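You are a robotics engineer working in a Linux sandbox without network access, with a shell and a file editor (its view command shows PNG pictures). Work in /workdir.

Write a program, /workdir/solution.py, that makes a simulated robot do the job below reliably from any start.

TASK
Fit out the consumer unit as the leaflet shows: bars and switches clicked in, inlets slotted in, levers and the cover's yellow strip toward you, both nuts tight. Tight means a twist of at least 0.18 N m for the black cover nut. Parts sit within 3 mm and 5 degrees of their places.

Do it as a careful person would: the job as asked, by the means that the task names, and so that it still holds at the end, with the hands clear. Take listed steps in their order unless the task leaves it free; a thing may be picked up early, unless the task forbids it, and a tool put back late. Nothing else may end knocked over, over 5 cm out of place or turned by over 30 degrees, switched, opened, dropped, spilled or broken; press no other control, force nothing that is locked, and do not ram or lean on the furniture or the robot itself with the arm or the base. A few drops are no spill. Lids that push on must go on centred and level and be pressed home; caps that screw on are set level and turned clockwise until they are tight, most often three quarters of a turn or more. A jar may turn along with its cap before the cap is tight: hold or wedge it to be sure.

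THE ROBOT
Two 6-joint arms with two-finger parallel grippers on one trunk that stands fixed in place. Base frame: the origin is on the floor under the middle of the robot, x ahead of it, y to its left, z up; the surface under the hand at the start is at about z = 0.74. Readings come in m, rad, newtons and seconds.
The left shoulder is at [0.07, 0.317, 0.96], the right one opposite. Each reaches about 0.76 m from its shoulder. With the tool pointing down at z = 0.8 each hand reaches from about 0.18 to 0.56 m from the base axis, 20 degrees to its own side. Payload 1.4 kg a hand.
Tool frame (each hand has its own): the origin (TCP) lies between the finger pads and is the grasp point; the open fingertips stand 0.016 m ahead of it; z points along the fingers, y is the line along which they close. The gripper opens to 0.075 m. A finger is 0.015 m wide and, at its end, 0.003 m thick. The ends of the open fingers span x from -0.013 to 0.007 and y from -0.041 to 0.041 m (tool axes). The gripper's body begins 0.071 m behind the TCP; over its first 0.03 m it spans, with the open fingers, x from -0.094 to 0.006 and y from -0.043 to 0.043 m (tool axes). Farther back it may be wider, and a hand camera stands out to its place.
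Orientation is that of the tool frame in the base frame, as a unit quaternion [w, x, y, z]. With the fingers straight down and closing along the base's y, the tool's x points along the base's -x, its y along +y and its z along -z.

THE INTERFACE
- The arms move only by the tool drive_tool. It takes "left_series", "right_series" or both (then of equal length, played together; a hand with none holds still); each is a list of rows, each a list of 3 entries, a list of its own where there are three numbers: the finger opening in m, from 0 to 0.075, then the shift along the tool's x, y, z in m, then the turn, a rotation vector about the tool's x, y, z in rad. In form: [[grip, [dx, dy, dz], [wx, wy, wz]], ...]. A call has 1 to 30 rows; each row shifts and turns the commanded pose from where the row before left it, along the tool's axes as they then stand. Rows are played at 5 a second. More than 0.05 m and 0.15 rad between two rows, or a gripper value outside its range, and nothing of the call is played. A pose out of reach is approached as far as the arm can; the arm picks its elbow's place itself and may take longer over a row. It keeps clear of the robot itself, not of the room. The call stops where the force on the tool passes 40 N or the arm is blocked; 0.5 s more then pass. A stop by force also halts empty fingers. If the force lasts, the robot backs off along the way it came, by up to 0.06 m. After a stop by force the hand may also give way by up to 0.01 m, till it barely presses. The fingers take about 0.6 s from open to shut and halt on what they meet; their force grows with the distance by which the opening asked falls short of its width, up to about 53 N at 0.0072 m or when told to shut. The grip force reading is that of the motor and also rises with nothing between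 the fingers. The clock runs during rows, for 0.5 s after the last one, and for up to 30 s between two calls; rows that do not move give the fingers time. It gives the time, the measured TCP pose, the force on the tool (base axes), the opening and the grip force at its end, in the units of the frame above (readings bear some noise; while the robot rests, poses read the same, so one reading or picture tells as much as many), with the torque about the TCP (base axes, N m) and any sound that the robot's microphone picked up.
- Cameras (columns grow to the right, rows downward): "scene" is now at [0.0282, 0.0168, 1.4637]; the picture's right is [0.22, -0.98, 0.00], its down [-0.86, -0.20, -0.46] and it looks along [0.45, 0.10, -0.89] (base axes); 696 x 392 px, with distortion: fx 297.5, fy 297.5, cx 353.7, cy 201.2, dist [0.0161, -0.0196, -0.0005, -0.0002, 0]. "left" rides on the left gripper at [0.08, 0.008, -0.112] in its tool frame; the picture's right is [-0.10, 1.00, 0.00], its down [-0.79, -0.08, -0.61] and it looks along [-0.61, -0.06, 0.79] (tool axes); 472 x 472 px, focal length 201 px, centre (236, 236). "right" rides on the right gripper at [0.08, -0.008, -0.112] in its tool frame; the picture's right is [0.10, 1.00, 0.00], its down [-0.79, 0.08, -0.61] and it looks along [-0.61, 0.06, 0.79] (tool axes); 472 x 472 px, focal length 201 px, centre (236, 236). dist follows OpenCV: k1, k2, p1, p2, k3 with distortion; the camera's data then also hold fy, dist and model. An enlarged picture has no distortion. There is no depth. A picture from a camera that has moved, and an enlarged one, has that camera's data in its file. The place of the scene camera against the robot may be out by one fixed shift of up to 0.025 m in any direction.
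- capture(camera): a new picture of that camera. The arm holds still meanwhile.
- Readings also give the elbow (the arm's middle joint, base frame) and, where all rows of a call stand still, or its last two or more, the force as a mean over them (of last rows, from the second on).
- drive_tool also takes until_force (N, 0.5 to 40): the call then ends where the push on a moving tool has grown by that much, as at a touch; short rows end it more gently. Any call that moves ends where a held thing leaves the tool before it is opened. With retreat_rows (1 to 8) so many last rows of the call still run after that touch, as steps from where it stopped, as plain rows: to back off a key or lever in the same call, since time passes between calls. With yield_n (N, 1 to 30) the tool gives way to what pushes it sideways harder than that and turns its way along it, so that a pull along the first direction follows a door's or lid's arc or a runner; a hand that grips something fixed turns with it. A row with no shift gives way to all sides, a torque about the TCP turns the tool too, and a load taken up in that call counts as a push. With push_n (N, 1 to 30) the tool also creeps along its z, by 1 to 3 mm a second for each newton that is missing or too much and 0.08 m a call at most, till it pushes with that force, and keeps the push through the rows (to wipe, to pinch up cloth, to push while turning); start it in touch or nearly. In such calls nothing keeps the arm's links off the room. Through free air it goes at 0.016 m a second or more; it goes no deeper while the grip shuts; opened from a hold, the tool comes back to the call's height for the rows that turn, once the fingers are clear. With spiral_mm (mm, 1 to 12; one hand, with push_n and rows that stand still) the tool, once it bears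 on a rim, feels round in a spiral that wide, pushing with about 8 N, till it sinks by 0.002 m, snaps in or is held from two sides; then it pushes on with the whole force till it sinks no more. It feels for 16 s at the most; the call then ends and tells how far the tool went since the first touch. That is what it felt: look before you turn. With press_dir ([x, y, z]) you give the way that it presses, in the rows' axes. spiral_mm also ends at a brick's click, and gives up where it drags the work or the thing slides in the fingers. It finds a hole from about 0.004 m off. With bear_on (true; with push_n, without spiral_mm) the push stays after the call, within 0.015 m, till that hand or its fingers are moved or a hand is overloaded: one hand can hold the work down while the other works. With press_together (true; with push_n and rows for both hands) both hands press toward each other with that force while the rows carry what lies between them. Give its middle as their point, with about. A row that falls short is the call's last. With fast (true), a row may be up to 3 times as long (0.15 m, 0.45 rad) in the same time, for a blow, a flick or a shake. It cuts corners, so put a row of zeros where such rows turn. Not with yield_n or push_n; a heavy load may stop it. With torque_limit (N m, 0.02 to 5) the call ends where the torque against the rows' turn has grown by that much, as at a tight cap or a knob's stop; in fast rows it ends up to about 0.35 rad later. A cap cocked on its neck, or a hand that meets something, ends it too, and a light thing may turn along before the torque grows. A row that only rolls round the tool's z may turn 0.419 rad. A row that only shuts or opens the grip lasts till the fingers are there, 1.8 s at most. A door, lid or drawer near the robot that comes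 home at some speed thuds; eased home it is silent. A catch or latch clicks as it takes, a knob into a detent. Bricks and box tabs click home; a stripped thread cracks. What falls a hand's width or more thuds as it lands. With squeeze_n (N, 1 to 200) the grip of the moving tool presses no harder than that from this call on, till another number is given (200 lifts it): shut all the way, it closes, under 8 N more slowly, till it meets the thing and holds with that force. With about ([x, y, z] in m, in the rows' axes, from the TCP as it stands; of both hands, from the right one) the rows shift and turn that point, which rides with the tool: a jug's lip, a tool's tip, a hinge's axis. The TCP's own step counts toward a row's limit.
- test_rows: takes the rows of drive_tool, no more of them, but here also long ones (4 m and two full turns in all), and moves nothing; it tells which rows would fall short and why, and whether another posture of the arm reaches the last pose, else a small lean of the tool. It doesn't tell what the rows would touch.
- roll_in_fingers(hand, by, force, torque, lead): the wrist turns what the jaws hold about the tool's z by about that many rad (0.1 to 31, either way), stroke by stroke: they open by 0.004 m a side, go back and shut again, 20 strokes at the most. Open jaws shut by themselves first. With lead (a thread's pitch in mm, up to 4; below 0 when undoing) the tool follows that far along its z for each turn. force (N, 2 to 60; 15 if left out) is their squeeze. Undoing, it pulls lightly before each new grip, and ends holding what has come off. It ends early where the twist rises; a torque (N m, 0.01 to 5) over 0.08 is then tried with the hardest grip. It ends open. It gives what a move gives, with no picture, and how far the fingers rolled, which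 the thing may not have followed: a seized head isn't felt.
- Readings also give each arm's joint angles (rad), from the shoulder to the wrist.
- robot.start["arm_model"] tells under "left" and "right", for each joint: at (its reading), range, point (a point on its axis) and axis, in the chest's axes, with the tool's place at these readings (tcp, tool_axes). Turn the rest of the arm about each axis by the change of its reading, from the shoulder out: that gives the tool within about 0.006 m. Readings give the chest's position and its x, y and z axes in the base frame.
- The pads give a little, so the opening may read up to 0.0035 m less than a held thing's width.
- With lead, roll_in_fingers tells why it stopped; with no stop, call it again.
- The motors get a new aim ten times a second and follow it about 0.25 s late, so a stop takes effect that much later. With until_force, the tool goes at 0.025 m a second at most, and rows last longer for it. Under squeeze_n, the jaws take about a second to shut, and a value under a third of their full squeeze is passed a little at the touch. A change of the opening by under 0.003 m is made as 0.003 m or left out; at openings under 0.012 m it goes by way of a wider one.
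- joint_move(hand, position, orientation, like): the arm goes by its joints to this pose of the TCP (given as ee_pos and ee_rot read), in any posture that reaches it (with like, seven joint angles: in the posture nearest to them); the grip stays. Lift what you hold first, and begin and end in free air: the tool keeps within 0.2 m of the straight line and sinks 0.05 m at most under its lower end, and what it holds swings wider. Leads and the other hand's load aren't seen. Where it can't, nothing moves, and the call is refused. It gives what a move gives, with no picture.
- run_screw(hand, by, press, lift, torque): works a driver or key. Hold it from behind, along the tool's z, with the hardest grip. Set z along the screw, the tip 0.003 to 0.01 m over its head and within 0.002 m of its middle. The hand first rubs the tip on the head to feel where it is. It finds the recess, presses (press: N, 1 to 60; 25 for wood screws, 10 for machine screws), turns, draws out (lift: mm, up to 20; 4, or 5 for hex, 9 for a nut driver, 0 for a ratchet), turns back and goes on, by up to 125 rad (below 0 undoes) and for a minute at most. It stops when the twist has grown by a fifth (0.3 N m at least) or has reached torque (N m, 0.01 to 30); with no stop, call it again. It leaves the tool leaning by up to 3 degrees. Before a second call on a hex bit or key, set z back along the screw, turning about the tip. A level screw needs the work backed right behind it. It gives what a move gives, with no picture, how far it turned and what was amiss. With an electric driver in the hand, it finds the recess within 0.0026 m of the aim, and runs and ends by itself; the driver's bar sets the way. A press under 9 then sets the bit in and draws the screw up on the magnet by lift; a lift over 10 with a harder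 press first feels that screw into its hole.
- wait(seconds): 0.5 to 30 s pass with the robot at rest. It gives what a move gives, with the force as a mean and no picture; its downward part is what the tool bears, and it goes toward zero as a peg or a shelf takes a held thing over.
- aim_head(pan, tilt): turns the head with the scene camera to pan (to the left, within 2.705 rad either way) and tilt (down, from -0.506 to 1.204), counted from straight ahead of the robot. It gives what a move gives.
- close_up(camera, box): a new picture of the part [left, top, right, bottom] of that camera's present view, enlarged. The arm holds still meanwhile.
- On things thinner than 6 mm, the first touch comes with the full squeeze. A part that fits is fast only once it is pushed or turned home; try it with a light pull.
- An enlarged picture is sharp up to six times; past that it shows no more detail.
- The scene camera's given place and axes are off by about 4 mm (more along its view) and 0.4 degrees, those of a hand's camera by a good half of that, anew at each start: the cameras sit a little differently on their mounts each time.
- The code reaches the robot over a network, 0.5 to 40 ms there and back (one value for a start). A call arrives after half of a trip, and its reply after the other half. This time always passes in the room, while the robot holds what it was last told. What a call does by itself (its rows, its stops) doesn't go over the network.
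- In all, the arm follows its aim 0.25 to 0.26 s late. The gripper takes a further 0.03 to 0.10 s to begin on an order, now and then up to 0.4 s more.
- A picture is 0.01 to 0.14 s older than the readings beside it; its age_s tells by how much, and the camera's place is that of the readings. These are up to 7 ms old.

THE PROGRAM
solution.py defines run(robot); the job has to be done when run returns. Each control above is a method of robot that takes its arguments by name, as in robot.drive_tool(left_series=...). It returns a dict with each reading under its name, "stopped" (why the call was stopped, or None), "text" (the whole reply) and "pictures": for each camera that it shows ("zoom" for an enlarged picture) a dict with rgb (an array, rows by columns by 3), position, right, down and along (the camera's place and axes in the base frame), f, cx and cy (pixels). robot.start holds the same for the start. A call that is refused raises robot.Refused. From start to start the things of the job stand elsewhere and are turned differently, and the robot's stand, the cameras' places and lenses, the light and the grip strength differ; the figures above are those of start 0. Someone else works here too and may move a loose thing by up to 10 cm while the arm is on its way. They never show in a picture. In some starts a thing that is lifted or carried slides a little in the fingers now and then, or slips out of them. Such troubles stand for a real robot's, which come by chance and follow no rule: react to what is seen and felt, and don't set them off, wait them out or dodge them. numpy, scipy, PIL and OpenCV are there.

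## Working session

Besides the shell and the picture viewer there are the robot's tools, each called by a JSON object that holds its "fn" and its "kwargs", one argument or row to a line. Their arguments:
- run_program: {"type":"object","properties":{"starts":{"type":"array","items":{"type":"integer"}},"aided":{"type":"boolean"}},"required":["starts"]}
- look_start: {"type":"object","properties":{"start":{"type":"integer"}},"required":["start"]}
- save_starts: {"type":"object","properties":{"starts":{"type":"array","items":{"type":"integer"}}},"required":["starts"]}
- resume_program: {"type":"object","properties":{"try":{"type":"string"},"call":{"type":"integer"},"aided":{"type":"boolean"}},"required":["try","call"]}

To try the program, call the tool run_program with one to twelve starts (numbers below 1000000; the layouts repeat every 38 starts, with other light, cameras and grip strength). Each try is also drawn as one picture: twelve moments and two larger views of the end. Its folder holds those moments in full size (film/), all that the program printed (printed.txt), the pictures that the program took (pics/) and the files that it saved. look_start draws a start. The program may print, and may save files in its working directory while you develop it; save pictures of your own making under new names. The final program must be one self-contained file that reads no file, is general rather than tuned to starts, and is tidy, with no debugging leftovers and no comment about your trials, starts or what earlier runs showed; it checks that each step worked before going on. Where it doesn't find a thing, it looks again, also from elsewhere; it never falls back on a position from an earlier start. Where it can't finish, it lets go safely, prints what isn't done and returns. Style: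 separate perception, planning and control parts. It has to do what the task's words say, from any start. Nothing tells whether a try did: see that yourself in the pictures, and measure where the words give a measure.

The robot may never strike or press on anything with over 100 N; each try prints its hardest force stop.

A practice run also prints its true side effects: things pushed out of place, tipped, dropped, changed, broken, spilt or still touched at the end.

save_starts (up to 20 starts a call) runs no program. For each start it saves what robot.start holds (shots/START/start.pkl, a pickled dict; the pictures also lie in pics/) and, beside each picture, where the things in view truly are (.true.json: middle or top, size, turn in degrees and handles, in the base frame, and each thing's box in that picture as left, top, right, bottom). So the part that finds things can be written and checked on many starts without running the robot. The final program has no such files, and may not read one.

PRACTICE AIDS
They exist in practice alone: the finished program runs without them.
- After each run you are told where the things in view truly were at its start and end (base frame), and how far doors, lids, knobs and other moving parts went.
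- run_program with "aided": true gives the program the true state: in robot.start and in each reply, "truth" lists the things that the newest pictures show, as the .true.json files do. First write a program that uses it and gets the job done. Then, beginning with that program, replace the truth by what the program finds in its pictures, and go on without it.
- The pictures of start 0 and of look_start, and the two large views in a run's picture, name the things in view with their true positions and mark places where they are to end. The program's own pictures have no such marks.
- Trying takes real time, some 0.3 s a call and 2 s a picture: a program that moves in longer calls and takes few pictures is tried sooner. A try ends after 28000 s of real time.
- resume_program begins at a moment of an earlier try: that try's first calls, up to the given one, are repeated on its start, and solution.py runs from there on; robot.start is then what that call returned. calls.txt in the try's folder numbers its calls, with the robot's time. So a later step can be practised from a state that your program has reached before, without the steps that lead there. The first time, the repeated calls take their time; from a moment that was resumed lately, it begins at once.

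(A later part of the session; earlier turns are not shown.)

```bash
cd /workdir/dev; cat src/f_track.py src/g_world.py src/i_arm.py
```

```text
# ======================================================================================
# Perception: where a hand truly is
# ======================================================================================


class ArmModel:
    """Learns from the hand's camera how the true tool pose differs from the motors' readings.

    A Kalman filter holds six values each for: the place of the arm's foot, the joints' offsets,
    their sag, their play, the play taken up by weight, the tool's seat, and a rest that is
    only valid near the present posture.
    """
    FOOT, OFFSET, SAG, PLAY, DROOP, SEAT, REST = (slice(k, k + 6) for k in range(0, 42, 6))
    USUAL = 1e-3 * np.ravel([[0, 0, 0, 0, -10, 0], [0] * 6, [0, 0.6, -0.5, 8, 6, 1], [-2.8, -0.7, 0, -0.4, -0.8, -0.8],
                             [0, 0, 0, 1.5, 2, 1.3], [0] * 6, [0] * 6])
    SPREAD = 1e-3 * np.ravel([[25, 25, 6, 5, 12, 8], [15, 15, 15, 55, 50, 40], [0, 1, 1.5, 4, 5, 3], [0.7] * 6,
                              [0, 0, 0, 1.5, 1.5, 2], [1.5, 1.5, 1.5, 5, 5, 5], [0.8, 0.8, 0.7, 2.5, 2.5, 2.5]])
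    HALF_PLAY = 0.003

    def __init__(self, kinematics):
        self.kinematics = kinematics
        self.values, self.covariance = self.USUAL.copy(), np.diag(self.SPREAD ** 2)

    def _motion(self, *parts):
        twist = sum(self.values[part] for part in parts)
        return pose(twist[:3], rot(twist[3:]))

    def _joint_errors(self, q, play):
        """The matrix that turns the filter's values into errors of the joint angles."""
        load = self.kinematics.weight_torques(q)
        factors = (0, 1, load, play, np.tanh(load / 0.08), 0, 0)
        return np.hstack([np.eye(6) * factor for factor in factors])

    def tool(self, q, play=0.0):
        true = q + self._joint_errors(q, play) @ self.values
        return self._motion(self.FOOT) @ self.kinematics.forward(true) @ self._motion(self.SEAT, self.REST)

    def rough_chain(self, q):
        """Joints' points and axes and the tool's pose for many readings, without sag and play."""
        points, axes, T = self.kinematics.chain(q + self.values[self.OFFSET])
        foot = self._motion(self.FOOT)
        return apply(foot, points), axes, foot @ T @ self._motion(self.SEAT, self.REST)

    def rough_joints(self, T):
        """Readings for many tool poses, without sag and play, and their room to the limits."""
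        plain = inv(self._motion(self.FOOT)) @ T @ inv(self._motion(self.SEAT, self.REST))
        return self.kinematics.inverse(plain, self.values[self.OFFSET])

    def joints(self, T, play=0.0):
        q, _ = self.rough_joints(T)
        return q + self.values[self.OFFSET] - self._joint_errors(q, play) @ self.values

    def moved(self, change):
        """Forgets the local rest as the joints move away."""
        keep = np.ones(42)
        keep[self.REST] = np.exp(-0.15 - np.linalg.norm(change) / 0.7)
        self.values *= keep
        self.covariance = self.covariance * np.outer(keep, keep) + np.diag((1 - keep ** 2) * self.SPREAD ** 2)

    def _effect(self, q, play):
        T = self.kinematics.forward(q)
        H = self.kinematics.jacobian(q + self.values[self.OFFSET]) @ self._joint_errors(q, play)
        H[:, self.SEAT] = H[:, self.REST] = np.kron(np.eye(2), self.tool(q, play)[:3, :3])
        H[:, self.FOOT] = np.eye(6)
        H[:3, 3:6] = np.cross(np.eye(3), T[:3, 3]).T
        return H

    def _widened(self, slip):
        """The covariance, if the arm is taken to have slipped so many times beyond what is usual."""
        return self.covariance + np.diag(slip * np.r_[[0] * 36, [0.005] * 3, [0.012] * 3]) ** 2

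    def doubt(self, q, play=0.0, slip=0):
        """A root of the covariance of the tool's shift and turn."""
        H = self._effect(q, play)
        return np.linalg.cholesky(H @ self._widened(slip) @ H.T)

    def learn(self, q, play, T, left, slip=0):
        """Takes in that the tool was seen at T; `left` is the covariance left, in units of the doubt."""
        self.covariance = self._widened(slip)
        root = self.doubt(q, play)
        gain = np.linalg.solve(root, self._effect(q, play) @ self.covariance).T
        for _ in range(3):
            now = self.tool(q, play)
            self.values += gain @ np.linalg.solve(root, np.r_[T[:3, 3] - now[:3, 3], rotvec(T @ inv(now))])
        self.covariance += gain @ (left - np.eye(6)) @ gain.T


def align_roughly(picture, freedom, world, carried):
    """Moves a badly known camera until the picture shows wood where the table is bare."""
    grid = np.mgrid[4:picture.size[0]:14, 4:picture.size[1]:14].reshape(2, -1).T.astype(float)
    scenery = Scenery(picture, carried + world.bodies)
    solid, depth, _ = scenery.cast(grid)
    on_things = scenery.body[solid] >= len(carried)
    things = apply(picture.T, picture.rays(grid[on_things]) * depth[on_things, None])
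    wood = picture.on_level(grid[solid < 0], TABLE_Z)
    wood = wood[world.inside_table(wood) > 0][::2]
    random = np.random.default_rng(0)
    mean, covariance = np.zeros(6), np.eye(6)
    for _ in range(6):
        amounts = random.multivariate_normal(mean, covariance, 1000)
        twists = amounts @ freedom.basis.T
        moved = (np.vstack([things, wood]) - freedom.pivot - twists[:, None, :3]) @ rot(twists[:, 3:]) + freedom.pivot
        wooden = picture.classes_at(picture.project(moved)) == WOODEN
        score = wooden[:, len(things):].sum(1) - wooden[:, :len(things)].sum(1) - 0.3 * (amounts ** 2).sum(1)
        best = amounts[np.argsort(-score)[:50]]
        mean, covariance = best.mean(0), np.cov(best.T)
    freedom.move(best[0])


class World:
    """What is known of the table and of the things on it."""

    def __init__(self, outline, bodies, trunk, kinds):
        self.bodies, self.trunk, self.kinds = bodies, trunk, kinds
        self.lost_at = []  # where the missing things were last known to be
        hull = ConvexHull(outline)
        self.table_edges = hull.equations

    def of_kind(self, kind):
        return [body for body in self.bodies if body.kind == kind]

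    @property
    def unit(self):
        return self.of_kind("unit")[0]

    def loose(self, kind=None):
        return [body for body in self.bodies if not body.fixed and kind in (None, body.kind)]

    def others(self, body):
        return [other for other in self.bodies + [self.trunk] if other is not body]

    def missing(self, held=()):
        known = collections.Counter(body.kind for body in self.bodies + list(held))
        return list((collections.Counter(self.kinds) - known).elements())

    def lose(self, body):
        self.bodies = [other for other in self.bodies if other is not body]
        self.lost_at.append(body.middle)

    def notice_gaps(self, picture):
        """Counts the loose things as lost in whose place the picture shows bare table."""
        for body in self.loose():
            corners = apply(body.T, body.shape.corners)
            if picture.holds(picture.project(corners)).mean() > 0.5:
                pixels, _ = picture.grid(corners, 200)
                scenery = Scenery(picture, [body])
                solid, _, shade = scenery.cast(pixels)
                top = (solid >= 0) & (shade[:, 0] > 0.95 * scenery.colour[solid, 0]) & (scenery.colour[solid] != BRASS).any(1)
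                wood = (picture.classes_at(pixels[top]) == WOODEN).sum() / (top.sum() + 8)
                if wood > 0.25: say("  wood", body.kind, wood, picture.f)
                if wood > 0.4:
                    self.lose(body)

    def review(self, picture):
        """Counts the loose things as lost whose edges the picture does not show."""
        for body in self.loose():
            twin = Body(body.kind, body.T)
            support, count = Fit([picture], [twin], [sliding(twin, 2 * MM, 2 * DEG)], self.others(body), (4, 3)).support()
            if support < 0.5 and count > 25:
                say("  review", body.kind, support, count)
                self.lose(body)

    def spots_in_view(self, picture, spots):
        pixels = picture.project(spots)
        return picture.holds(pixels, 0.08 * picture.size) & (Scenery(picture, self.others(None)).cast(pixels)[0] < 0)

    def hiding_places(self, scene):
        """Spots all over the table, weighted by how likely a thing lies there that the scene picture missed."""
        x, y = np.mgrid[0.14:0.8:0.02, -0.7:0.71:0.02].reshape(2, -1)
        spots = np.column_stack([x, y, np.full_like(x, TABLE_Z + 0.01)])
        spots = spots[(self.inside_table(spots + np.outer(x < 0.25, 0.05 * EX)) > 0) & (slack(spots[:, None], 0.0, self.bodies).min(1) > 0.008)]
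        weights = 0.1 + ~self.spots_in_view(scene, spots) + 3 * (spots[:, 0] < 0.22) * (spots[:, 1] > -0.2)
        for place in self.lost_at:
            weights += 5 * np.exp(-(np.linalg.norm((spots - place)[:, :2], axis=1) / 0.1) ** 2)
        return spots, weights

    def inside_table(self, points):
        """How far points lie inside the table's edge."""
        return -(points[:, :2] @ self.table_edges[:, :2].T + self.table_edges[:, 2]).max(1)

    def way_out(self, body):
        """The shift that brings a thing out from under the trunk."""
        points = apply(inv(self.trunk.T) @ body.T, body.shape.points) + (-6 * MM, 0, 0)
        front, side, _ = self.trunk.shape.high
        return (front - points[np.abs(points[:, 1]) < side + 0.012, 0]).max(initial=0) * np.array([1, 0, 0.1])

    def has_room(self, body, T):
        """Whether a thing could rest at T, on the table and clear of all others."""
        points = apply(T, body.shape.points[:300])
        overhang = 0.03 if body.kind == "cover" else -0.01
        return self.inside_table(points).min() > -overhang and not self.way_out(Body(body.kind, T)).any() and all(
            other.shape.distance(apply(inv(other.T), points), 0.01).min() > 8 * MM for other in self.others(body))


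# ======================================================================================
# Control: one arm
# ======================================================================================


class Trouble(Exception):
    """A step did not work as planned."""


class Lag:
    """Learns how far the command has to lead each joint.

    A Kalman filter holds six values each for: a plain offset, friction, friction that grows with
    the load, and sag under the load; its last value is the weight of the held thing.
    """
    SPREAD = np.r_[[0.002] * 6, [0.003] * 6, [0.03] * 6, [0.03] * 6, 0]
    JITTER = np.diag([0.55 * MM] * 3 + [0.002] * 3)  # of the tool's command

    def __init__(self, kinematics):
        self.kinematics = kinematics
        self.values = np.r_[[0] * 6, 0.006, 0.007, 0.007, 0.009, 0.009, 0.007, [0.05] * 6, [0] * 7]
        self.covariance = np.diag(self.SPREAD ** 2)

    def _terms(self, q, lead, centre):
        load = self.kinematics.weight_torques(q) / self.kinematics.STIFFNESS
        return np.column_stack([np.eye(6), np.diag(lead), np.diag(lead * np.abs(load)), np.diag(load),
                                self.kinematics.give(q, centre)[:, 2]])

    def predict(self, q, lead, centre):
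        return self._terms(q, lead, centre) @ self.values

    def learn(self, q, lead, centre, lag, sliding_joints):
        H = self._terms(q, lead, centre)[sliding_joints]
        jitter = np.linalg.solve(self.kinematics.jacobian(q), self.JITTER)[sliding_joints]
        spread = H @ self.covariance @ H.T + jitter @ jitter.T + 0.0015 ** 2 * np.eye(len(H))
        surprise = lag[sliding_joints] - H @ self.values
        gain = np.linalg.solve(spread, H @ self.covariance).T / max(1, surprise @ np.linalg.solve(spread, surprise) / 25)
        self.values += gain @ surprise
        self.covariance += np.diag(0.003 * self.SPREAD ** 2) - gain @ H @ self.covariance

    def restart(self, which, value, spread):
        """Sets some of the values anew."""
        self.values[which], self.covariance[which], self.covariance[:, which] = value, 0, 0
        self.covariance[which, which] = spread ** 2


class Arm:
    """Drives one arm to true poses in spite of its friction, and keeps track of what it holds."""
    ROW_SHIFT, ROW_TURN = 0.04, 0.13
    CLEAR_VIEW = (88, 0, 384, 296)  # the part of the hand camera's view above the gripper's body

    def __init__(self, robot, hand):
        self.robot, self.hand, start = robot, hand, robot.start
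        self.kinematics = Kinematics(hand, start["arm_model"][hand], np.array(start["chest position"]))
        self.model, self.lag = ArmModel(self.kinematics), Lag(self.kinematics)
        self.q, self.play = self.kinematics.from_reading(start[hand + "_joint angles"]), np.zeros(6)
        self.clicked = self.slipped = False
        self.note(start)
        self.mount = inv(self.read_pose) @ camera_pose(start["pictures"][hand])
        self.command, self.sent, self.grip = self.q, self.read_pose, OPEN
        self.colours = None
        self.held, self.hold = None, np.eye(4)

    def note(self, reply):
        q = self.kinematics.from_reading(reply[self.hand + "_joint angles"])
        self.model.moved(q - self.q)
        self.q, self.reply = q, reply
        self.clicked |= any(sound in str(reply.get("heard")) for sound in ("snap", "click"))
        self.opening = reply[self.hand + "_gripper_width"]
        self.force = np.array(reply[self.hand + "_wrist_force"])
        rotation = Rotation.from_quat(np.roll(reply[self.hand + "_ee_rot"], -1))
        self.read_pose = pose(reply[self.hand + "_ee_pos"], rotation.as_matrix())

    @property
    def pose(self):
        return self.model.tool(self.q, self.play)

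    @property
    def held_pose(self):
        return self.pose @ self.hold

    def take(self, body):
        """Notes that the hand now holds this body, or nothing."""
        self.held, self.hold = body, inv(self.pose) @ body.T if body else np.eye(4)
        self.slipped = False
        weight = WEIGHTS[body.kind] if body else 0
        self.lag.restart([-1], weight, 0.3 * weight)

    def jump(self, q):
        """Goes to these joint angles by the robot's own way; only for free air."""
        T = self.kinematics.forward(q)
        quaternion = np.roll(Rotation.from_matrix(T[:3, :3]).as_quat(), 1)
        self.play = np.clip(self.play + (q - self.q) / ArmModel.HALF_PLAY, -1, 1)
        self.note(self.robot.joint_move(hand=self.hand, position=T[:3, 3].tolist(), orientation=quaternion.tolist()))
        self.command, self.sent = np.array(q), T
        self.lag.restart(range(6), 0, 0.001)

    def lose_command(self):
        """Notes that the robot has set its command by itself, near the pose that it reads."""
        self.command, self.sent = self.q, self.kinematics.forward(self.q)
        self.lag.restart(range(6), 0, 0.015)

    def send(self, commands, **options):
        """Plays commanded joint angles as rows of the tool; rows count to four decimals."""
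        rows = []
        for T in self.kinematics.forward(commands):
            count = int(max(np.divide(gap(self.sent, T), (0.049, 0.148)))) + 1
            for part in between(self.sent, T, np.arange(1, count + 1) / count):
                step = inv(self.sent) @ part
                twist = np.r_[step[:3, 3], rotvec(step)].round(4)
                twist *= np.abs(twist).max() > 1.5e-4
                self.sent = self.sent @ pose(twist[:3], rot(twist[3:]))
                rows.append([float(self.grip), twist[:3].tolist(), twist[3:].tolist()])
        self.command = commands[-1]
        for first in range(0, len(rows), 30):
            self.note(self.robot.drive_tool(**{self.hand + "_series": rows[first:first + 30]}, **options))
            if self.reply["stopped"] or "out of reach" in self.reply["text"]:
                self.lose_command()
                self.slipped |= "left the tool" in self.reply["text"]
                raise Trouble("the %s arm fell short: %s" % (self.hand, self.reply["stopped"] or "out of reach"))

    def follow(self, way, speed=1.0, touching=False, **options):
        """Brings the joints' readings along a way, easing in and out and leading them by their friction."""
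        way = np.vstack([self.q, way])
        poses = self.kinematics.forward(way)
        lengths = [max(np.divide(gap(a, b), (self.ROW_SHIFT, self.ROW_TURN))) for a, b in zip(poses, poses[1:])]
        along = np.cumsum([0] + lengths)
        count = int(along[-1] / speed + min(4, along[-1])) + 3
        pace = np.minimum(np.minimum((np.arange(count) + 0.5) / 3, ((count - np.arange(count)) / 6) ** 2), 1)
        stops = along[-1] * np.cumsum(np.r_[0, pace]) / pace.sum()
        rows = np.column_stack([np.interp(stops, along, joint) for joint in way.T])
        if not touching and self.kinematics.bend(rows[-1]) < 0.8:
            rows = self._with_run_up(rows)
        centre = apply(self.hold, self.held.shape.middle) if self.held else PAD
        middle, full = (self.lag.predict(self.q, np.full(6, lead), centre) for lead in (0, 1))
        lead, commands = np.clip((self.command - self.q - middle) / (full - middle), -0.5, 0.5), []
        for before, after in zip(rows, rows[1:]):
            lead = np.clip(lead + (after - before) / 0.0015, -1, 1)
            self.play = np.clip(self.play + (after - before) / ArmModel.HALF_PLAY, -1, 1)
            commands.append(after + self.lag.predict(after, lead, centre))
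        self.send(commands, **options)
        moved = (self.q - rows[0]) * lead > 0.006
        self.play = np.clip(self.play - (rows[-1] - self.q) / ArmModel.HALF_PLAY * ~moved, -1, 1)
        log("follow", self.hand, rows[0], rows[-1], self.q, self.command, lead, len(commands), touching, self.held and self.held.kind, self.lag.values.copy())
        if not touching:
            self.lag.learn(self.q, lead, centre, self.command - self.q, moved & (np.abs(lead) == 1))

    def _with_run_up(self, rows):
        """Lets a nearly straight arm end by stretching; else its friction would take a side by chance."""
        bend = self.kinematics.bend(rows[-1])
        fold = (np.sqrt(bend ** 2 + 0.035) - bend) * np.array([0, -0.5, 1, -0.5, 0, 0])
        rows = np.vstack([rows, rows[-1], rows[-1]])
        rows[-5:] += np.outer((0.6, 1, 0.5, 0.15, 0), fold)
        return rows

    def joints_for(self, T):
        """The readings at which the tool gets to T from here, with the play taken up on the way."""
        change = self.model.joints(T, self.play) - self.q
        q = self.model.joints(T, np.where(np.abs(change) > 0.001, np.sign(change), self.play))
        return np.clip(q, self.kinematics.low + 0.02, self.kinematics.high - 0.02)

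    def move(self, *poses, speed=0.3, **options):
        """Brings the tool through these poses in straight lines."""
        way = []
        for A, B in zip((self.pose,) + poses, poses):
            count = int(max(np.divide(gap(A, B), (0.015, 0.2)))) + 1
            way += [self.joints_for(step) for step in between(A, B, np.arange(1, count + 1) / count)]
        self.follow(way, speed, **options)

    def twist(self, poses, torque, speed):
        """Turns a gripped thing through these poses; tells whether it has stopped the hand with this torque."""
        try:
            self.move(*poses, speed=speed, touching=True, torque_limit=torque)
        except Trouble:
            if "torque" not in (self.reply["stopped"] or ""):
                raise
            return True
        return False

    def push(self, force, point=PAD):
        """Adds a force at a point of the tool to what the tool bears on."""
        self.send(np.linspace(self.command, self.command + self.kinematics.give(self.q, point) @ force, 3)[1:])

    def set_grip(self, opening, **options):
        self.grip = min(opening, OPEN)
        self.send([self.command], **options)

    def fingers(self):
        T = self.pose
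        return [Body("finger " + name, T @ pose(side * self.opening / 2 * EY)) for name, side in zip("-+", SIDES)]

    def picture(self, wide=False):
        if wide:
            data = self.robot.capture(camera=self.hand)["pictures"][self.hand]
            data = dict(data, rgb=data["rgb"][:self.CLEAR_VIEW[3]])
        else:
            data = self.robot.close_up(camera=self.hand, box=list(self.CLEAR_VIEW))["pictures"]["zoom"]
        if self.colours is None:
            self.colours = colour_table(data["rgb"])
        return Picture(data, self.colours, self.pose @ self.mount)

    def find_own_fingers(self):
        """Corrects where the camera sits on the gripper."""
        picture = self.picture(wide=True)
        fit = Fit([picture], self.fingers(), [Freedom([picture], picture.T[:3, 3], 3 * MM)], (), (12, 6, 3, 3), 400)
        say("mount", self.hand, ((inv(self.pose) @ picture.T - self.mount)[:3, 3] / MM), fit.support())
        if fit.support()[0] > 0.5:
            self.mount = inv(self.pose) @ picture.T

    def look(self, world, wide=False):
        """Measures the tool, what it holds and the loose things near it; gives the picture's fit."""
        picture, start = self.picture(wide), self.pose
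        seen = [body for body in world.bodies if body.kind != "leaflet"
                and np.linalg.norm(body.middle - start[:3, 3]) < body.shape.radius + (0.5 if wide else 0.3)
                and picture.holds(picture.project(apply(body.T, body.shape.points[:100]))).sum() > 8]
        held, before = [self.held] * bool(self.held), [body.T for body in seen]
        for attempt in range(3):
            root = self.model.doubt(self.q, self.play, attempt)
            picture.T, fingers = start @ self.mount, self.fingers()
            own = Freedom([picture] + fingers + held, start[:3, 3], basis=root)
            freedoms = [own] + [sliding(body, 2 * MM, 2 * DEG) for body in seen if not body.fixed]
            for body in held:
                body.T = start @ self.hold
                freedoms.append(Freedom([body], own.pivot, (3 * MM, MM, 3 * MM), (2 * DEG, 5 * DEG, 2 * DEG), start[:3, :3]))
            if np.linalg.norm(root[:3]) > 4 * MM:
                align_roughly(picture, own, world, fingers + held)
            fit = Fit([picture], seen + held or [world.unit], freedoms, fingers + world.of_kind("leaflet") + [world.trunk], (12, 6, 3))
            share, count = fit.support(*seen)
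            fit.picture, fit.good = picture, share > 0.5
            if fit.good:
                log("look", self.hand, self.q, self.play, start, picture.T @ inv(self.mount), root, np.linalg.inv(fit.information)[:6, :6], self.held and self.held.kind, self.force)
                self.model.learn(self.q, self.play, picture.T @ inv(self.mount), np.linalg.inv(fit.information)[:6, :6], attempt)
                break
            for body, T in zip(seen, before):
                body.T = T
            if count < 150:
                break
        for body in held:
            self.hold_support = fit.support(body)[0]
            if self.hold_support < 0.6:
                self.hold_support = refit_held(picture, body, fingers + seen, picture.T @ inv(self.mount))
                say("  refit", self.hold_support, err(self.hold, self.mount @ inv(picture.T) @ body.T))
            if self.hold_support > 0.45:
                self.hold = self.mount @ inv(picture.T) @ body.T
        show(self, fit, start, attempt)
        return fit


class Head:
    """The scene camera, aimed at the table once and for all."""

    def __init__(self, robot):
        self.robot, self.colours = robot, None
        robot.aim_head(pan=0, tilt=1.05)
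        whole = Picture(robot.capture(camera="scene")["pictures"]["scene"], None)
        self.T, self.width = whole.T, whole.size[0]
        self.band = np.clip(whole.project([(0.9, 0, TABLE_Z + 0.07), (0.125, 0, TABLE_Z)])[:, 1], 0, whole.size[1])

    def picture(self, across=4, down=3):
        """The table, put together from so many enlarged parts."""
        rows = np.linspace(*self.band, down + 1).astype(int).tolist()
        columns = np.linspace(0, self.width, across + 1).astype(int).tolist()
        data = stitched([self.robot.close_up(camera="scene", box=[left, top, right, bottom])["pictures"]["zoom"]
                         for top, bottom in zip(rows, rows[1:]) for left, right in zip(columns, columns[1:])])
        if self.colours is None:
            self.colours = colour_table(data["rgb"])
        return Picture(data, self.colours, self.T)
```

```bash
cd /workdir/dev; cat src/h_plan.py
```

```text
# ======================================================================================
# Planning: grasps, set-downs and ways
# ======================================================================================

PAD = np.array([-1, 0, 8]) * MM  # the point of the tool that is put on a pinch
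OPEN, FINGER_GAP = 0.075, 6 * MM
TILTS = np.arange(0, 360, 5) * DEG


def mirrored(*points):
    return sorted({(sx * x, sy * y, z) for x, y, z in points for sx in SIDES for sy in SIDES})


def pinches(kind):
    """Where a thing can be held: closing axis, width, points (mm), cost to carry and to mount it so."""
    never = np.inf
    if kind in SWITCHES:
        width, aside = (17.7, 2) if kind == "breaker" else (35.7, 7)
        return [(EY, 44.2, [(0, 0, 56)], 0, 0), (EY, 44.2, [(0, 0, 58.5)], 0.05, 0.05),
                (EY, 44.2, mirrored((aside, 0, 58)), 0.1, never), (EX, width, [(0, 0, 48)], 0.1, never),
                (EX, width, mirrored((0, 26, 32)), 0.4, never), (EZ, 44, mirrored((aside, 34, 22)), 0.5, never)]
    if kind in BARS:
        return [(EY, 13, [(0, 0, 12)], 0, 0), (EY, 13, [(0, 0, 14.5)], 0.1, 0.1),
                (EX, 60, mirrored((0, 3.5, 11)), 0.05, never), (EX, 60, mirrored((0, 4.5, 14)), 0.15, never),
                (EX, 60, mirrored((0, 6, 14)), 0.3, never), (EX, 60, [(0, 0, 16.5)], 0.3, 0.8),
                (EZ, 26, mirrored((0, 3.5, 13)), 0.2, never), (EZ, 26, mirrored((14, 6, 13)), 0.4, never)]
    if kind == "inlet":
        return [(EY, 14.8, [(0, 0, 22)], 0, 0), (EY, 14.8, [(0, 0, 29)], 0.1, 0.1),
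                (EX, 44, [(0, 0, 24)], 0.2, never), (EX, 44, [(0, 0, 35), (0, 0, 37.5)], 0.4, 0.8),
                (EX, 44, mirrored((0, 2.5, 24), (0, 5, 26)), 0.3, never), (EZ, 36, mirrored((0, 2.5, 18)), 0.2, never)]
    if kind == "nut":
        return [(EX, 24, [(0, 0, 21)], 0, 0), (EX, 24, mirrored((0, 0, 15), (0, 2, 20)), 0.3, never)]
    return [(EY, 52.8, [(0, 0, 43)], 0, 0), (EY, 52.8, [(0, 0, 45.5)], 0.2, 0.2),
            (EY, 52.8, mirrored((40, 0, 43)), 0.5, 0.5), (EY, 52.8, mirrored((80, 0, 43)), 1.2, never)]


class Grasps:
    """All grasps of one kind of thing, as arrays over (pinch and side, tilt)."""

    def __init__(self, kind):
        poses, rest = [], []
        for axis, width, points, carry, mount in pinches(kind):
            for point, side in itertools.product(points, SIDES):
                across = np.roll(axis, 1)
                R = rot(TILTS[:, None] * axis) @ np.column_stack([np.cross(side * axis, across), side * axis, across])
                poses.append(pose(np.array(point) * MM - R @ PAD, R))
                rest.append((width * MM, carry, mount))
        self.T = np.array(poses)
        self.width, carry, self.mount_cost = np.repeat(np.array(rest).T[..., None], len(TILTS), 2)
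        centres = gripper_points(self.T, self.width + 2 * FINGER_GAP)
        slack = (SHAPES[kind].distance(centres, 0.04) - GRIPPER[:, 3]).min(-1)
        self.cost = np.where(slack > 1.4 * MM, carry, np.inf)


grasps_of = functools.cache(Grasps)


def gripper_spheres():
    """Spheres that fill the shut gripper: centre, radius, and the side to which each opens."""
    rows = [(88, 0, -123, 17, 0)] + [(x, 0, -122, 9, 0) for x in (0, 20, 40, 60)]
    rows += [(-44, 0, z, 30, 0) for z in (-100, -130, -160)] + [(-83, 0, -98, 15, 0)]
    rows += [(x, y, -76, 12, 0) for x in (-82, -57, -31, -6) for y in (-33, -11, 11, 33)]
    for side in SIDES:
        rows += [(x, side * y, z, 2, side) for x, z in ((-92, -54), (4, -54), (-44, -65)) for y in (6, 18, 30)]
        for z in (14.6, 10, 5, -1, -8, -16, -25, -35, -48):
            back = np.interp(-z, (-16, 34, 48), (-5, -54, -78))
            radius = np.interp(-z, (-16, 10, 52), (1.3, 4, 13))
            count = int(np.ceil((6.5 - back) / (radius + 6))) + 1
            rows += [(x, side * radius, z, radius, side) for x in np.linspace(back + 1.4 * radius, 6.5 - radius, count)]
    return np.array(rows) * (MM, MM, MM, MM, 1)


GRIPPER = gripper_spheres()


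def gripper_points(T, opening):
    local = GRIPPER[:, :3] + (np.asarray(opening)[..., None] / 2 * GRIPPER[:, 4])[..., None] * EY
    return local @ np.swapaxes(T[..., :3, :3], -1, -2) + T[..., None, :3, 3]


def hand_points(kinematics, T, opening):
    centres = gripper_points(T, opening)
    centres[:, :5] += kinematics.camera_skew * GRIPPER[:5, :1] * T[:, None, :3, 1]
    return centres


def arm_spheres(model, q, opening):
    """Centres and radii, margins included, of spheres round gripper, wrist and forearm."""
    joints, axes, T = model.rough_chain(q)
    wrist = [joints[:, 4] + s * axes[:, 4] for s in (0, 0.035, 0.07)]
    forearm = [joints[:, 3] + s * (joints[:, 2] - joints[:, 3]) for s in (0, 0.2, 0.4)]
    centres = np.concatenate([hand_points(model.kinematics, T, opening), np.stack(wrist + forearm, 1)], 1)
    return centres, np.r_[GRIPPER[:, 3] + 0.03 * np.linalg.norm(GRIPPER[:, :3] - 2 * PAD, axis=1), [0.048] * 6]


def room_to_itself(kinematics, q, opening):
    """How far the hand keeps from trunk and upper arm as the robot reckons it, less a margin."""
    joints, _, T = kinematics.chain(q)
    centres = hand_points(kinematics, T, opening)
    upper, offsets = joints[:, 2:3] - joints[:, 1:2], centres - joints[:, 1:2]
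    along = np.clip((offsets * upper).sum(2, keepdims=True) / kinematics.UPPER ** 2, -0.3, 1)
    to_arm = (np.linalg.norm(offsets - along * upper, axis=2) - GRIPPER[:, 3]).min(1) - 0.05
    radii = GRIPPER[:, 3] + 0.026 * (np.arange(len(GRIPPER)) == 0)
    return np.minimum(to_arm, slack(centres, radii, [Body("trunk", np.eye(4))], 0.04)[:, 0]) - 7 * MM


def slack(centres, radii, bodies, far=0.03):
    """For each set of spheres, its distance from each body, up to `far`."""
    result = np.full((len(centres), len(bodies)), far)
    points, radii = centres.reshape(-1, 3), np.broadcast_to(radii, centres.shape[:2]).ravel()
    (x, y, z), reach = np.ascontiguousarray(points.T), radii + far
    for k, body in enumerate(bodies):
        middle, half = body.middle, np.abs(body.T[:3, :3]) @ (body.shape.high - body.shape.middle)
        close = np.flatnonzero(np.abs(y - middle[1]) < half[1] + reach)
        close = close[(np.abs(x[close] - middle[0]) < half[0] + reach[close]) & (z[close] < middle[2] + half[2] + reach[close])]
        if len(close):
            distance = body.shape.distance(apply(inv(body.T), points[close]), reach[close]) - radii[close]
            np.minimum.at(result[:, k], close // centres.shape[1], distance)
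    return result


def same_poses(kind, T):
    """The poses in which a thing looks and fits as in this one."""
    count = 24 if kind == "nut" else 2 if kind in BARS + ("inlet",) else 1
    return list(T @ pose(rotation=rot(np.arange(count)[:, None] * 2 * np.pi / count * EZ)))


Move = collections.namedtuple("Move", "cost grasp hand width source pick place target final blockers")


class Planner:
    """Finds the cheapest chain of grasps and set-downs that brings a thing to its place."""
    LIFT = 0.06
    LEAST_ROOM = 0.07
    BLOCKER_COST = 2.5

    def __init__(self, world, models):
        self.world, self.models = world, models
        self.shunned = []  # hands and tool poses that have failed

    def free_spots(self, body, away_from=(), count=6):
        """Roomy places on the table, well apart and within easy reach."""
        x, y = np.mgrid[0.235:0.62:0.015, -0.66:0.67:0.015].reshape(2, -1)
        spots = np.column_stack([x, y, np.full_like(x, TABLE_Z)])
        need = 0.1 if body.kind == "cover" else body.shape.radius
        room = slack(spots[:, None], 0.0, self.world.others(body), need + 0.08).min(1) - need
        room = np.minimum(room, 3 * (self.world.inside_table(spots) - need - 0.01))
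        reach = np.array([np.linalg.norm(spots[:, :2] - m.kinematics.root[:2], axis=1) for m in self.models.values()])
        usable = (room > 8 * MM) & (reach.min(0) < 0.52)
        for other in away_from:
            usable &= np.linalg.norm(spots - other.middle, axis=1) > 0.15
        strain = np.maximum(np.abs(reach - 0.38) - 0.06, 0)
        chosen = []
        for cost in itertools.islice(itertools.cycle((strain[0], strain[1], strain.sum(0))), count):
            worth = np.where(usable, room - cost - 0.05 * np.linalg.norm(spots - body.middle, axis=1), -np.inf)
            if worth.max() > -np.inf:
                chosen.append(spots[worth.argmax()])
                usable &= np.linalg.norm(spots - chosen[-1], axis=1) > 0.07
        return chosen

    def _stations(self, body, away_from=()):
        """Poses in which the thing could be set down on the way: as it rests now, or upright."""
        up = np.round(body.T[2, :3])
        ups = [EZ] if up[2] > 0 else [EZ, up] if up[2] == 0 and body.kind != "nut" else [EZ, FALLEN_UPS["nut"][1]]
        return [resting(body.kind, up, x, y, yaw) for x, y, _ in self.free_spots(body, away_from)
                for up in ups for yaw in np.arange(0, 360, 20) * DEG]

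    def _reach_costs(self, grasps, poses):
        """Costs over (pose, hand, pinch, tilt) as far as the arms' reach and the table decide them."""
        costs = np.full((len(poses), len(HANDS)) + grasps.cost.shape, np.inf, np.float32)
        heights = poses[:, 2].round(4)
        for height in np.unique(heights, axis=0):
            rows = np.flatnonzero((heights == height).all(1))
            T = poses[rows[0]] @ grasps.T
            level = (np.abs(T[..., 2, 1]) < 0.15) & (T[..., 2, 2] < -0.2) & np.isfinite(grasps.cost)
            low = gripper_points(T[level], grasps.width[level])[..., 2] - GRIPPER[:, 3] + 0.04 * (GRIPPER[:, 2] - 0.016)
            pinch, tilt = np.argwhere(level)[low.min(1) > TABLE_Z + MM].T
            tools = poses[rows, None] @ grasps.T[pinch, tilt]
            for h, hand in enumerate(HANDS):
                (q, room), (_, above) = (self.models[hand].rough_joints(shifted(tools, z * EZ)) for z in (0, self.LIFT))
                room = np.minimum(np.minimum(room, above), 1.25 - np.abs(q[..., 4]))
                cost = grasps.cost[pinch, tilt] / 2 + 0.3 * (1 + tools[..., 2, 2]) + 0.5 * np.exp(-np.abs(room) / 0.12)
                cost += 0.7 * np.exp(-(self.models[hand].kinematics.bend(q) / 0.6) ** 2)
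                costs[rows[:, None], h, pinch, tilt] = np.where(room > self.LEAST_ROOM, cost, np.inf)
        return costs

    def _slack(self, hand, tools, widths, bodies):
        """The room between the arm and each body; the last is the trunk, which overhangs the table."""
        model, opening = self.models[hand], widths + 2 * FINGER_GAP
        q, above = (model.rough_joints(shifted(tools, z * EZ))[0] for z in (0, self.LIFT))
        gaps = slack(*arm_spheres(model, q, opening), bodies, 0.012)
        for joints in (q, (q + above) / 2, above) * int(tools[:, 0, 3].min() < 0.38):
            gaps[:, -1] = np.minimum(gaps[:, -1], room_to_itself(model.kinematics, joints, opening))
        return gaps

    def _add_clutter(self, costs, grasps, T, bodies, prices):
        """Adds to one pose's costs what it takes to pass close by bodies or to move them away."""
        for h, hand in enumerate(HANDS):
            open_ = np.isfinite(costs[h])
            if open_.any():
                gaps = self._slack(hand, T @ grasps.T[open_], grasps.width[open_], bodies)
                costs[h][open_] += np.where(gaps < MM, prices, 0).sum(1) + 0.4 * np.exp(-np.abs(gaps).min(1) / (3 * MM))

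    def first_move(self, body, place=None, keep=(), grasp=None):
        """The first move toward a place in the unit, or, without one, out of the way of those to keep."""
        grasps, others = grasps_of(body.kind), self.world.others(body)
        starts = same_poses(body.kind, body.T) if body.kind == "nut" else [body.T]
        goals = [] if place is None else same_poses(body.kind, place)
        stations = self._stations(body, keep)
        poses = np.array(starts + stations + goals)
        role = np.repeat(["start", "station", "goal"], [len(starts), len(stations), len(goals)])
        costs = self._reach_costs(grasps, poses)
        upright = -grasps.T[..., 2, 2]
        costs[role == "goal"] += grasps.mount_cost + (2.5 if body.kind in BARS + SWITCHES else 0.7) * (1 - upright)
        for hand, tool in self.shunned:
            for node in np.flatnonzero(np.linalg.norm(poses[:, :3, 3] - tool[:3, 3], axis=1) < 0.09):
                tools = poses[node] @ grasps.T
                alike = np.einsum("ij,...ij", tool[:3, :3], tools[..., :3, :3]) > 2.9
                costs[node, HANDS.index(hand)] += 0.6 * alike * (np.linalg.norm(tools[..., :3, 3] - tool[:3, 3], axis=-1) < 0.02)
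        if grasp:
            costs[role == "start"] = np.inf
            costs[(0,) + grasp] = 0
        checked = np.zeros(len(poses), bool)
        while True:
            cost, chain, (h, pinch, tilt) = self._cheapest(costs, role, "goal" if goals else "station")
            if not np.isfinite(cost):
                return None
            if checked[chain].all():
                break
            for node in set(chain) - set(np.flatnonzero(checked)):
                movable = [not (b.fixed or b in keep or b.kind == "cover" or role[node] == "station") for b in others]
                self._add_clutter(costs[node], grasps, poses[node], others, np.where(movable, self.BLOCKER_COST, np.inf))
                if role[node] == "station" and not self.world.has_room(body, poses[node]):
                    costs[node] = np.inf
                checked[node] = True
        pick, width = poses[chain[0]] @ grasps.T[pinch, tilt], grasps.width[pinch, tilt]
        final = role[chain[1]] == "goal"
        lean = 0 if final else min(self.LEANS, key=lambda k: costs[chain[1], h, pinch].take(tilt + k, mode="wrap") + self.LEANS[k])
        tool = poses[chain[1]] @ grasps.T[pinch].take(tilt + lean, 0, mode="wrap")
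        gaps = self._slack(HANDS[h], np.array([pick, tool]), np.full(2, width), others).min(0)
        return Move(cost, (h, pinch, tilt), HANDS[h], width, poses[chain[0]], pick, tool, poses[chain[1]], final, [b for b, g in zip(others, gaps) if g < MM])

    def stroke(self, nut):
        """A hand, and the tool's poses in the nut's frame for a long clockwise stroke; or None."""
        grasps, others = grasps_of("nut"), self.world.others(nut)
        poses = np.array(same_poses("nut", nut.T))[::-1]
        costs = self._reach_costs(grasps, poses) + grasps.mount_cost + 1 + grasps.T[..., 2, 2]
        for node_costs, T in zip(costs, poses):
            self._add_clutter(node_costs, grasps, T, others, np.inf)
        counts = np.arange(3, 16)
        totals = np.array([sum(np.roll(costs, -k, 0) for k in range(count)) / count + 10 / (count - 1) for count in counts])
        length, first, h, pinch, tilt = np.unravel_index(totals.argmin(), totals.shape)
        if np.isfinite(totals.min()):
            return HANDS[h], inv(nut.T) @ np.roll(poses, -first, 0)[:counts[length]] @ grasps.T[pinch, tilt]

    # A thing may be let go leaning by so many steps of tilt, at this cost; it then settles by itself.
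    LEANS = {0: 0, 1: 0.15, -1: 0.15, 2: 0.5, -2: 0.5}

    def _cheapest(self, costs, role, aim):
        """The cost of the best chain, the poses along it, and its first grasp."""
        arrive = costs.copy()
        for lean, price in self.LEANS.items():
            np.minimum(arrive, np.roll(costs, -lean, -1) + price, arrive, where=(role == "station")[:, None, None, None])
        leave, arrive = costs.reshape(len(costs), -1), arrive.reshape(len(costs), -1)
        ends = np.where(role == aim, 0, np.inf).astype(np.float32)
        to_go = ends
        for _ in range(4):
            holding = arrive + np.where(role == "start", np.inf, to_go)[:, None]
            options = 1 + leave + holding.min(0)
            to_go = np.minimum(ends, options.min(1))
        chain = [np.where(role == "start", to_go, np.inf).argmin()]
        while role[chain[-1]] != aim and np.isfinite(to_go[chain[-1]]):
            chain.append(holding[:, options[chain[-1]].argmin()].argmin())
        return to_go[chain[0]], chain, np.unravel_index(options[chain[0]].argmin(), costs.shape[1:])


class Router:
    """Finds a way through free air for one arm and what it holds."""
    MARGIN = 0.025

    def __init__(self, world, model, opening, load):
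        self.bodies, self.model, self.opening = world.others(None), model, opening
        self.load = load  # points on the held thing, in the tool's frame
        self.low, self.high = model.kinematics.low + 0.04, model.kinematics.high - 0.04
        self.low[1:3] = -0.6, -1.22

    def _spheres(self, q):
        centres, radii = arm_spheres(self.model, q, np.full(len(q), self.opening))
        T = self.model.rough_chain(q)[2]
        load = self.load @ np.swapaxes(T[:, :3, :3], 1, 2) + T[:, None, :3, 3]
        return np.concatenate([centres, load], 1), np.r_[radii, np.zeros(len(self.load))]

    def _lifted(self, q, height):
        """A posture above this one with nothing lower than the height, leaning outward if need be."""
        centres, radii = self._spheres(q[None])
        rise = max(TABLE_Z + height - (centres[0, :, 2] - radii).min(), 0)
        T = shifted(self.model.rough_chain(q)[2], rise * EZ)
        out = np.array([np.cos(q[0]), np.sin(q[0]), 0])
        options = [shifted(turned(T, lean * np.cross(out, EZ)), -0.04 * lean * out) for lean in np.arange(0, 1, 0.04)]
        joints, room = self.model.rough_joints(np.array(options))
        return np.clip(joints[np.minimum(room, 0.06).argmax()], self.low, self.high)

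    def _judge(self, corners):
        """The way through these corners, rounded off, and by how much it lacks room."""
        way = np.vstack([np.linspace(a, b, 3 + int(np.abs(b - a) @ (14, 14, 12, 7, 6, 4)), endpoint=False)
                         for a, b in zip(corners, corners[1:])] + [corners[-1]])
        way[1:-1] = (way[:-2] + 4 * way[1:-1] + way[2:]) / 6
        centres, radii = self._spheres(way)
        room = np.minimum(slack(centres, radii, self.bodies, self.MARGIN).min(1), (centres[..., 2] - radii).min(1) - TABLE_Z)
        own = room_to_itself(self.model.kinematics, way, np.full(len(way), self.opening))
        need = self.MARGIN
        for end in (0, -1):
            away = np.linalg.norm(centres - centres[end], axis=2).min(1)
            need = np.minimum(need, room[end] - 3 * MM + 0.3 * np.maximum(away - 0.03, 0))
        return way, np.maximum(need - room, 0).sum() + np.maximum(min(own[0], own[-1], 0) - own, 0).sum()

    def way(self, start, goal):
        """Joint angles from start to goal, or None."""
        random, best, least = np.random.default_rng(0), None, np.inf
        for trial in range(250):
            if trial < 3:
                corners = np.array([start] + [self._lifted(q, 0.115 + 0.04 * trial) for q in (start, goal)] + [goal])
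                corners = np.insert(corners, 2, corners[1:3].mean(0), 0)
            else:
                corners = best.copy()
                k = random.integers(1, 4)
                corners[k] = np.clip(corners[k] + random.normal(0, random.choice((0.05, 0.15, 0.4)), 6), self.low, self.high)
            way, lack = self._judge(corners)
            if lack < 2 * MM:
                return way
            if lack < least:
                best, least = corners, lack
        return None

    def viewpoints(self, mount, points, count=240):
        """Postures all over the work space, high enough for an arm that is badly known, and which points each has in view."""
        q = np.random.default_rng(0).uniform((-1.1, -0.3, -0.9, -0.3, -0.9, -1.9), (1.1, 1.1, 1, 1.45, 0.9, 1.9), (25 * count, 6))
        T = self.model.rough_chain(q)[2]
        q = q[(T[:, 2, 2] < -0.6) & (np.abs(T[:, 2, 3] - 0.93) < 0.05)][:count]
        centres, radii = self._spheres(q)
        q = q[((centres[..., 2] - radii).min(1) > TABLE_Z + 0.125) & (slack(centres, radii, self.bodies, 0.07).min(1) > 0.06)]
        cameras = self.model.rough_chain(q)[2] @ mount
        x, y, z = np.moveaxis((points - cameras[:, None, :3, 3]) @ cameras[:, :3, :3], 2, 0)
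        return q, (np.abs(x) < 0.8 * z) & (y > -z) & (y < 0.1 * z) & (z < 0.42)
```

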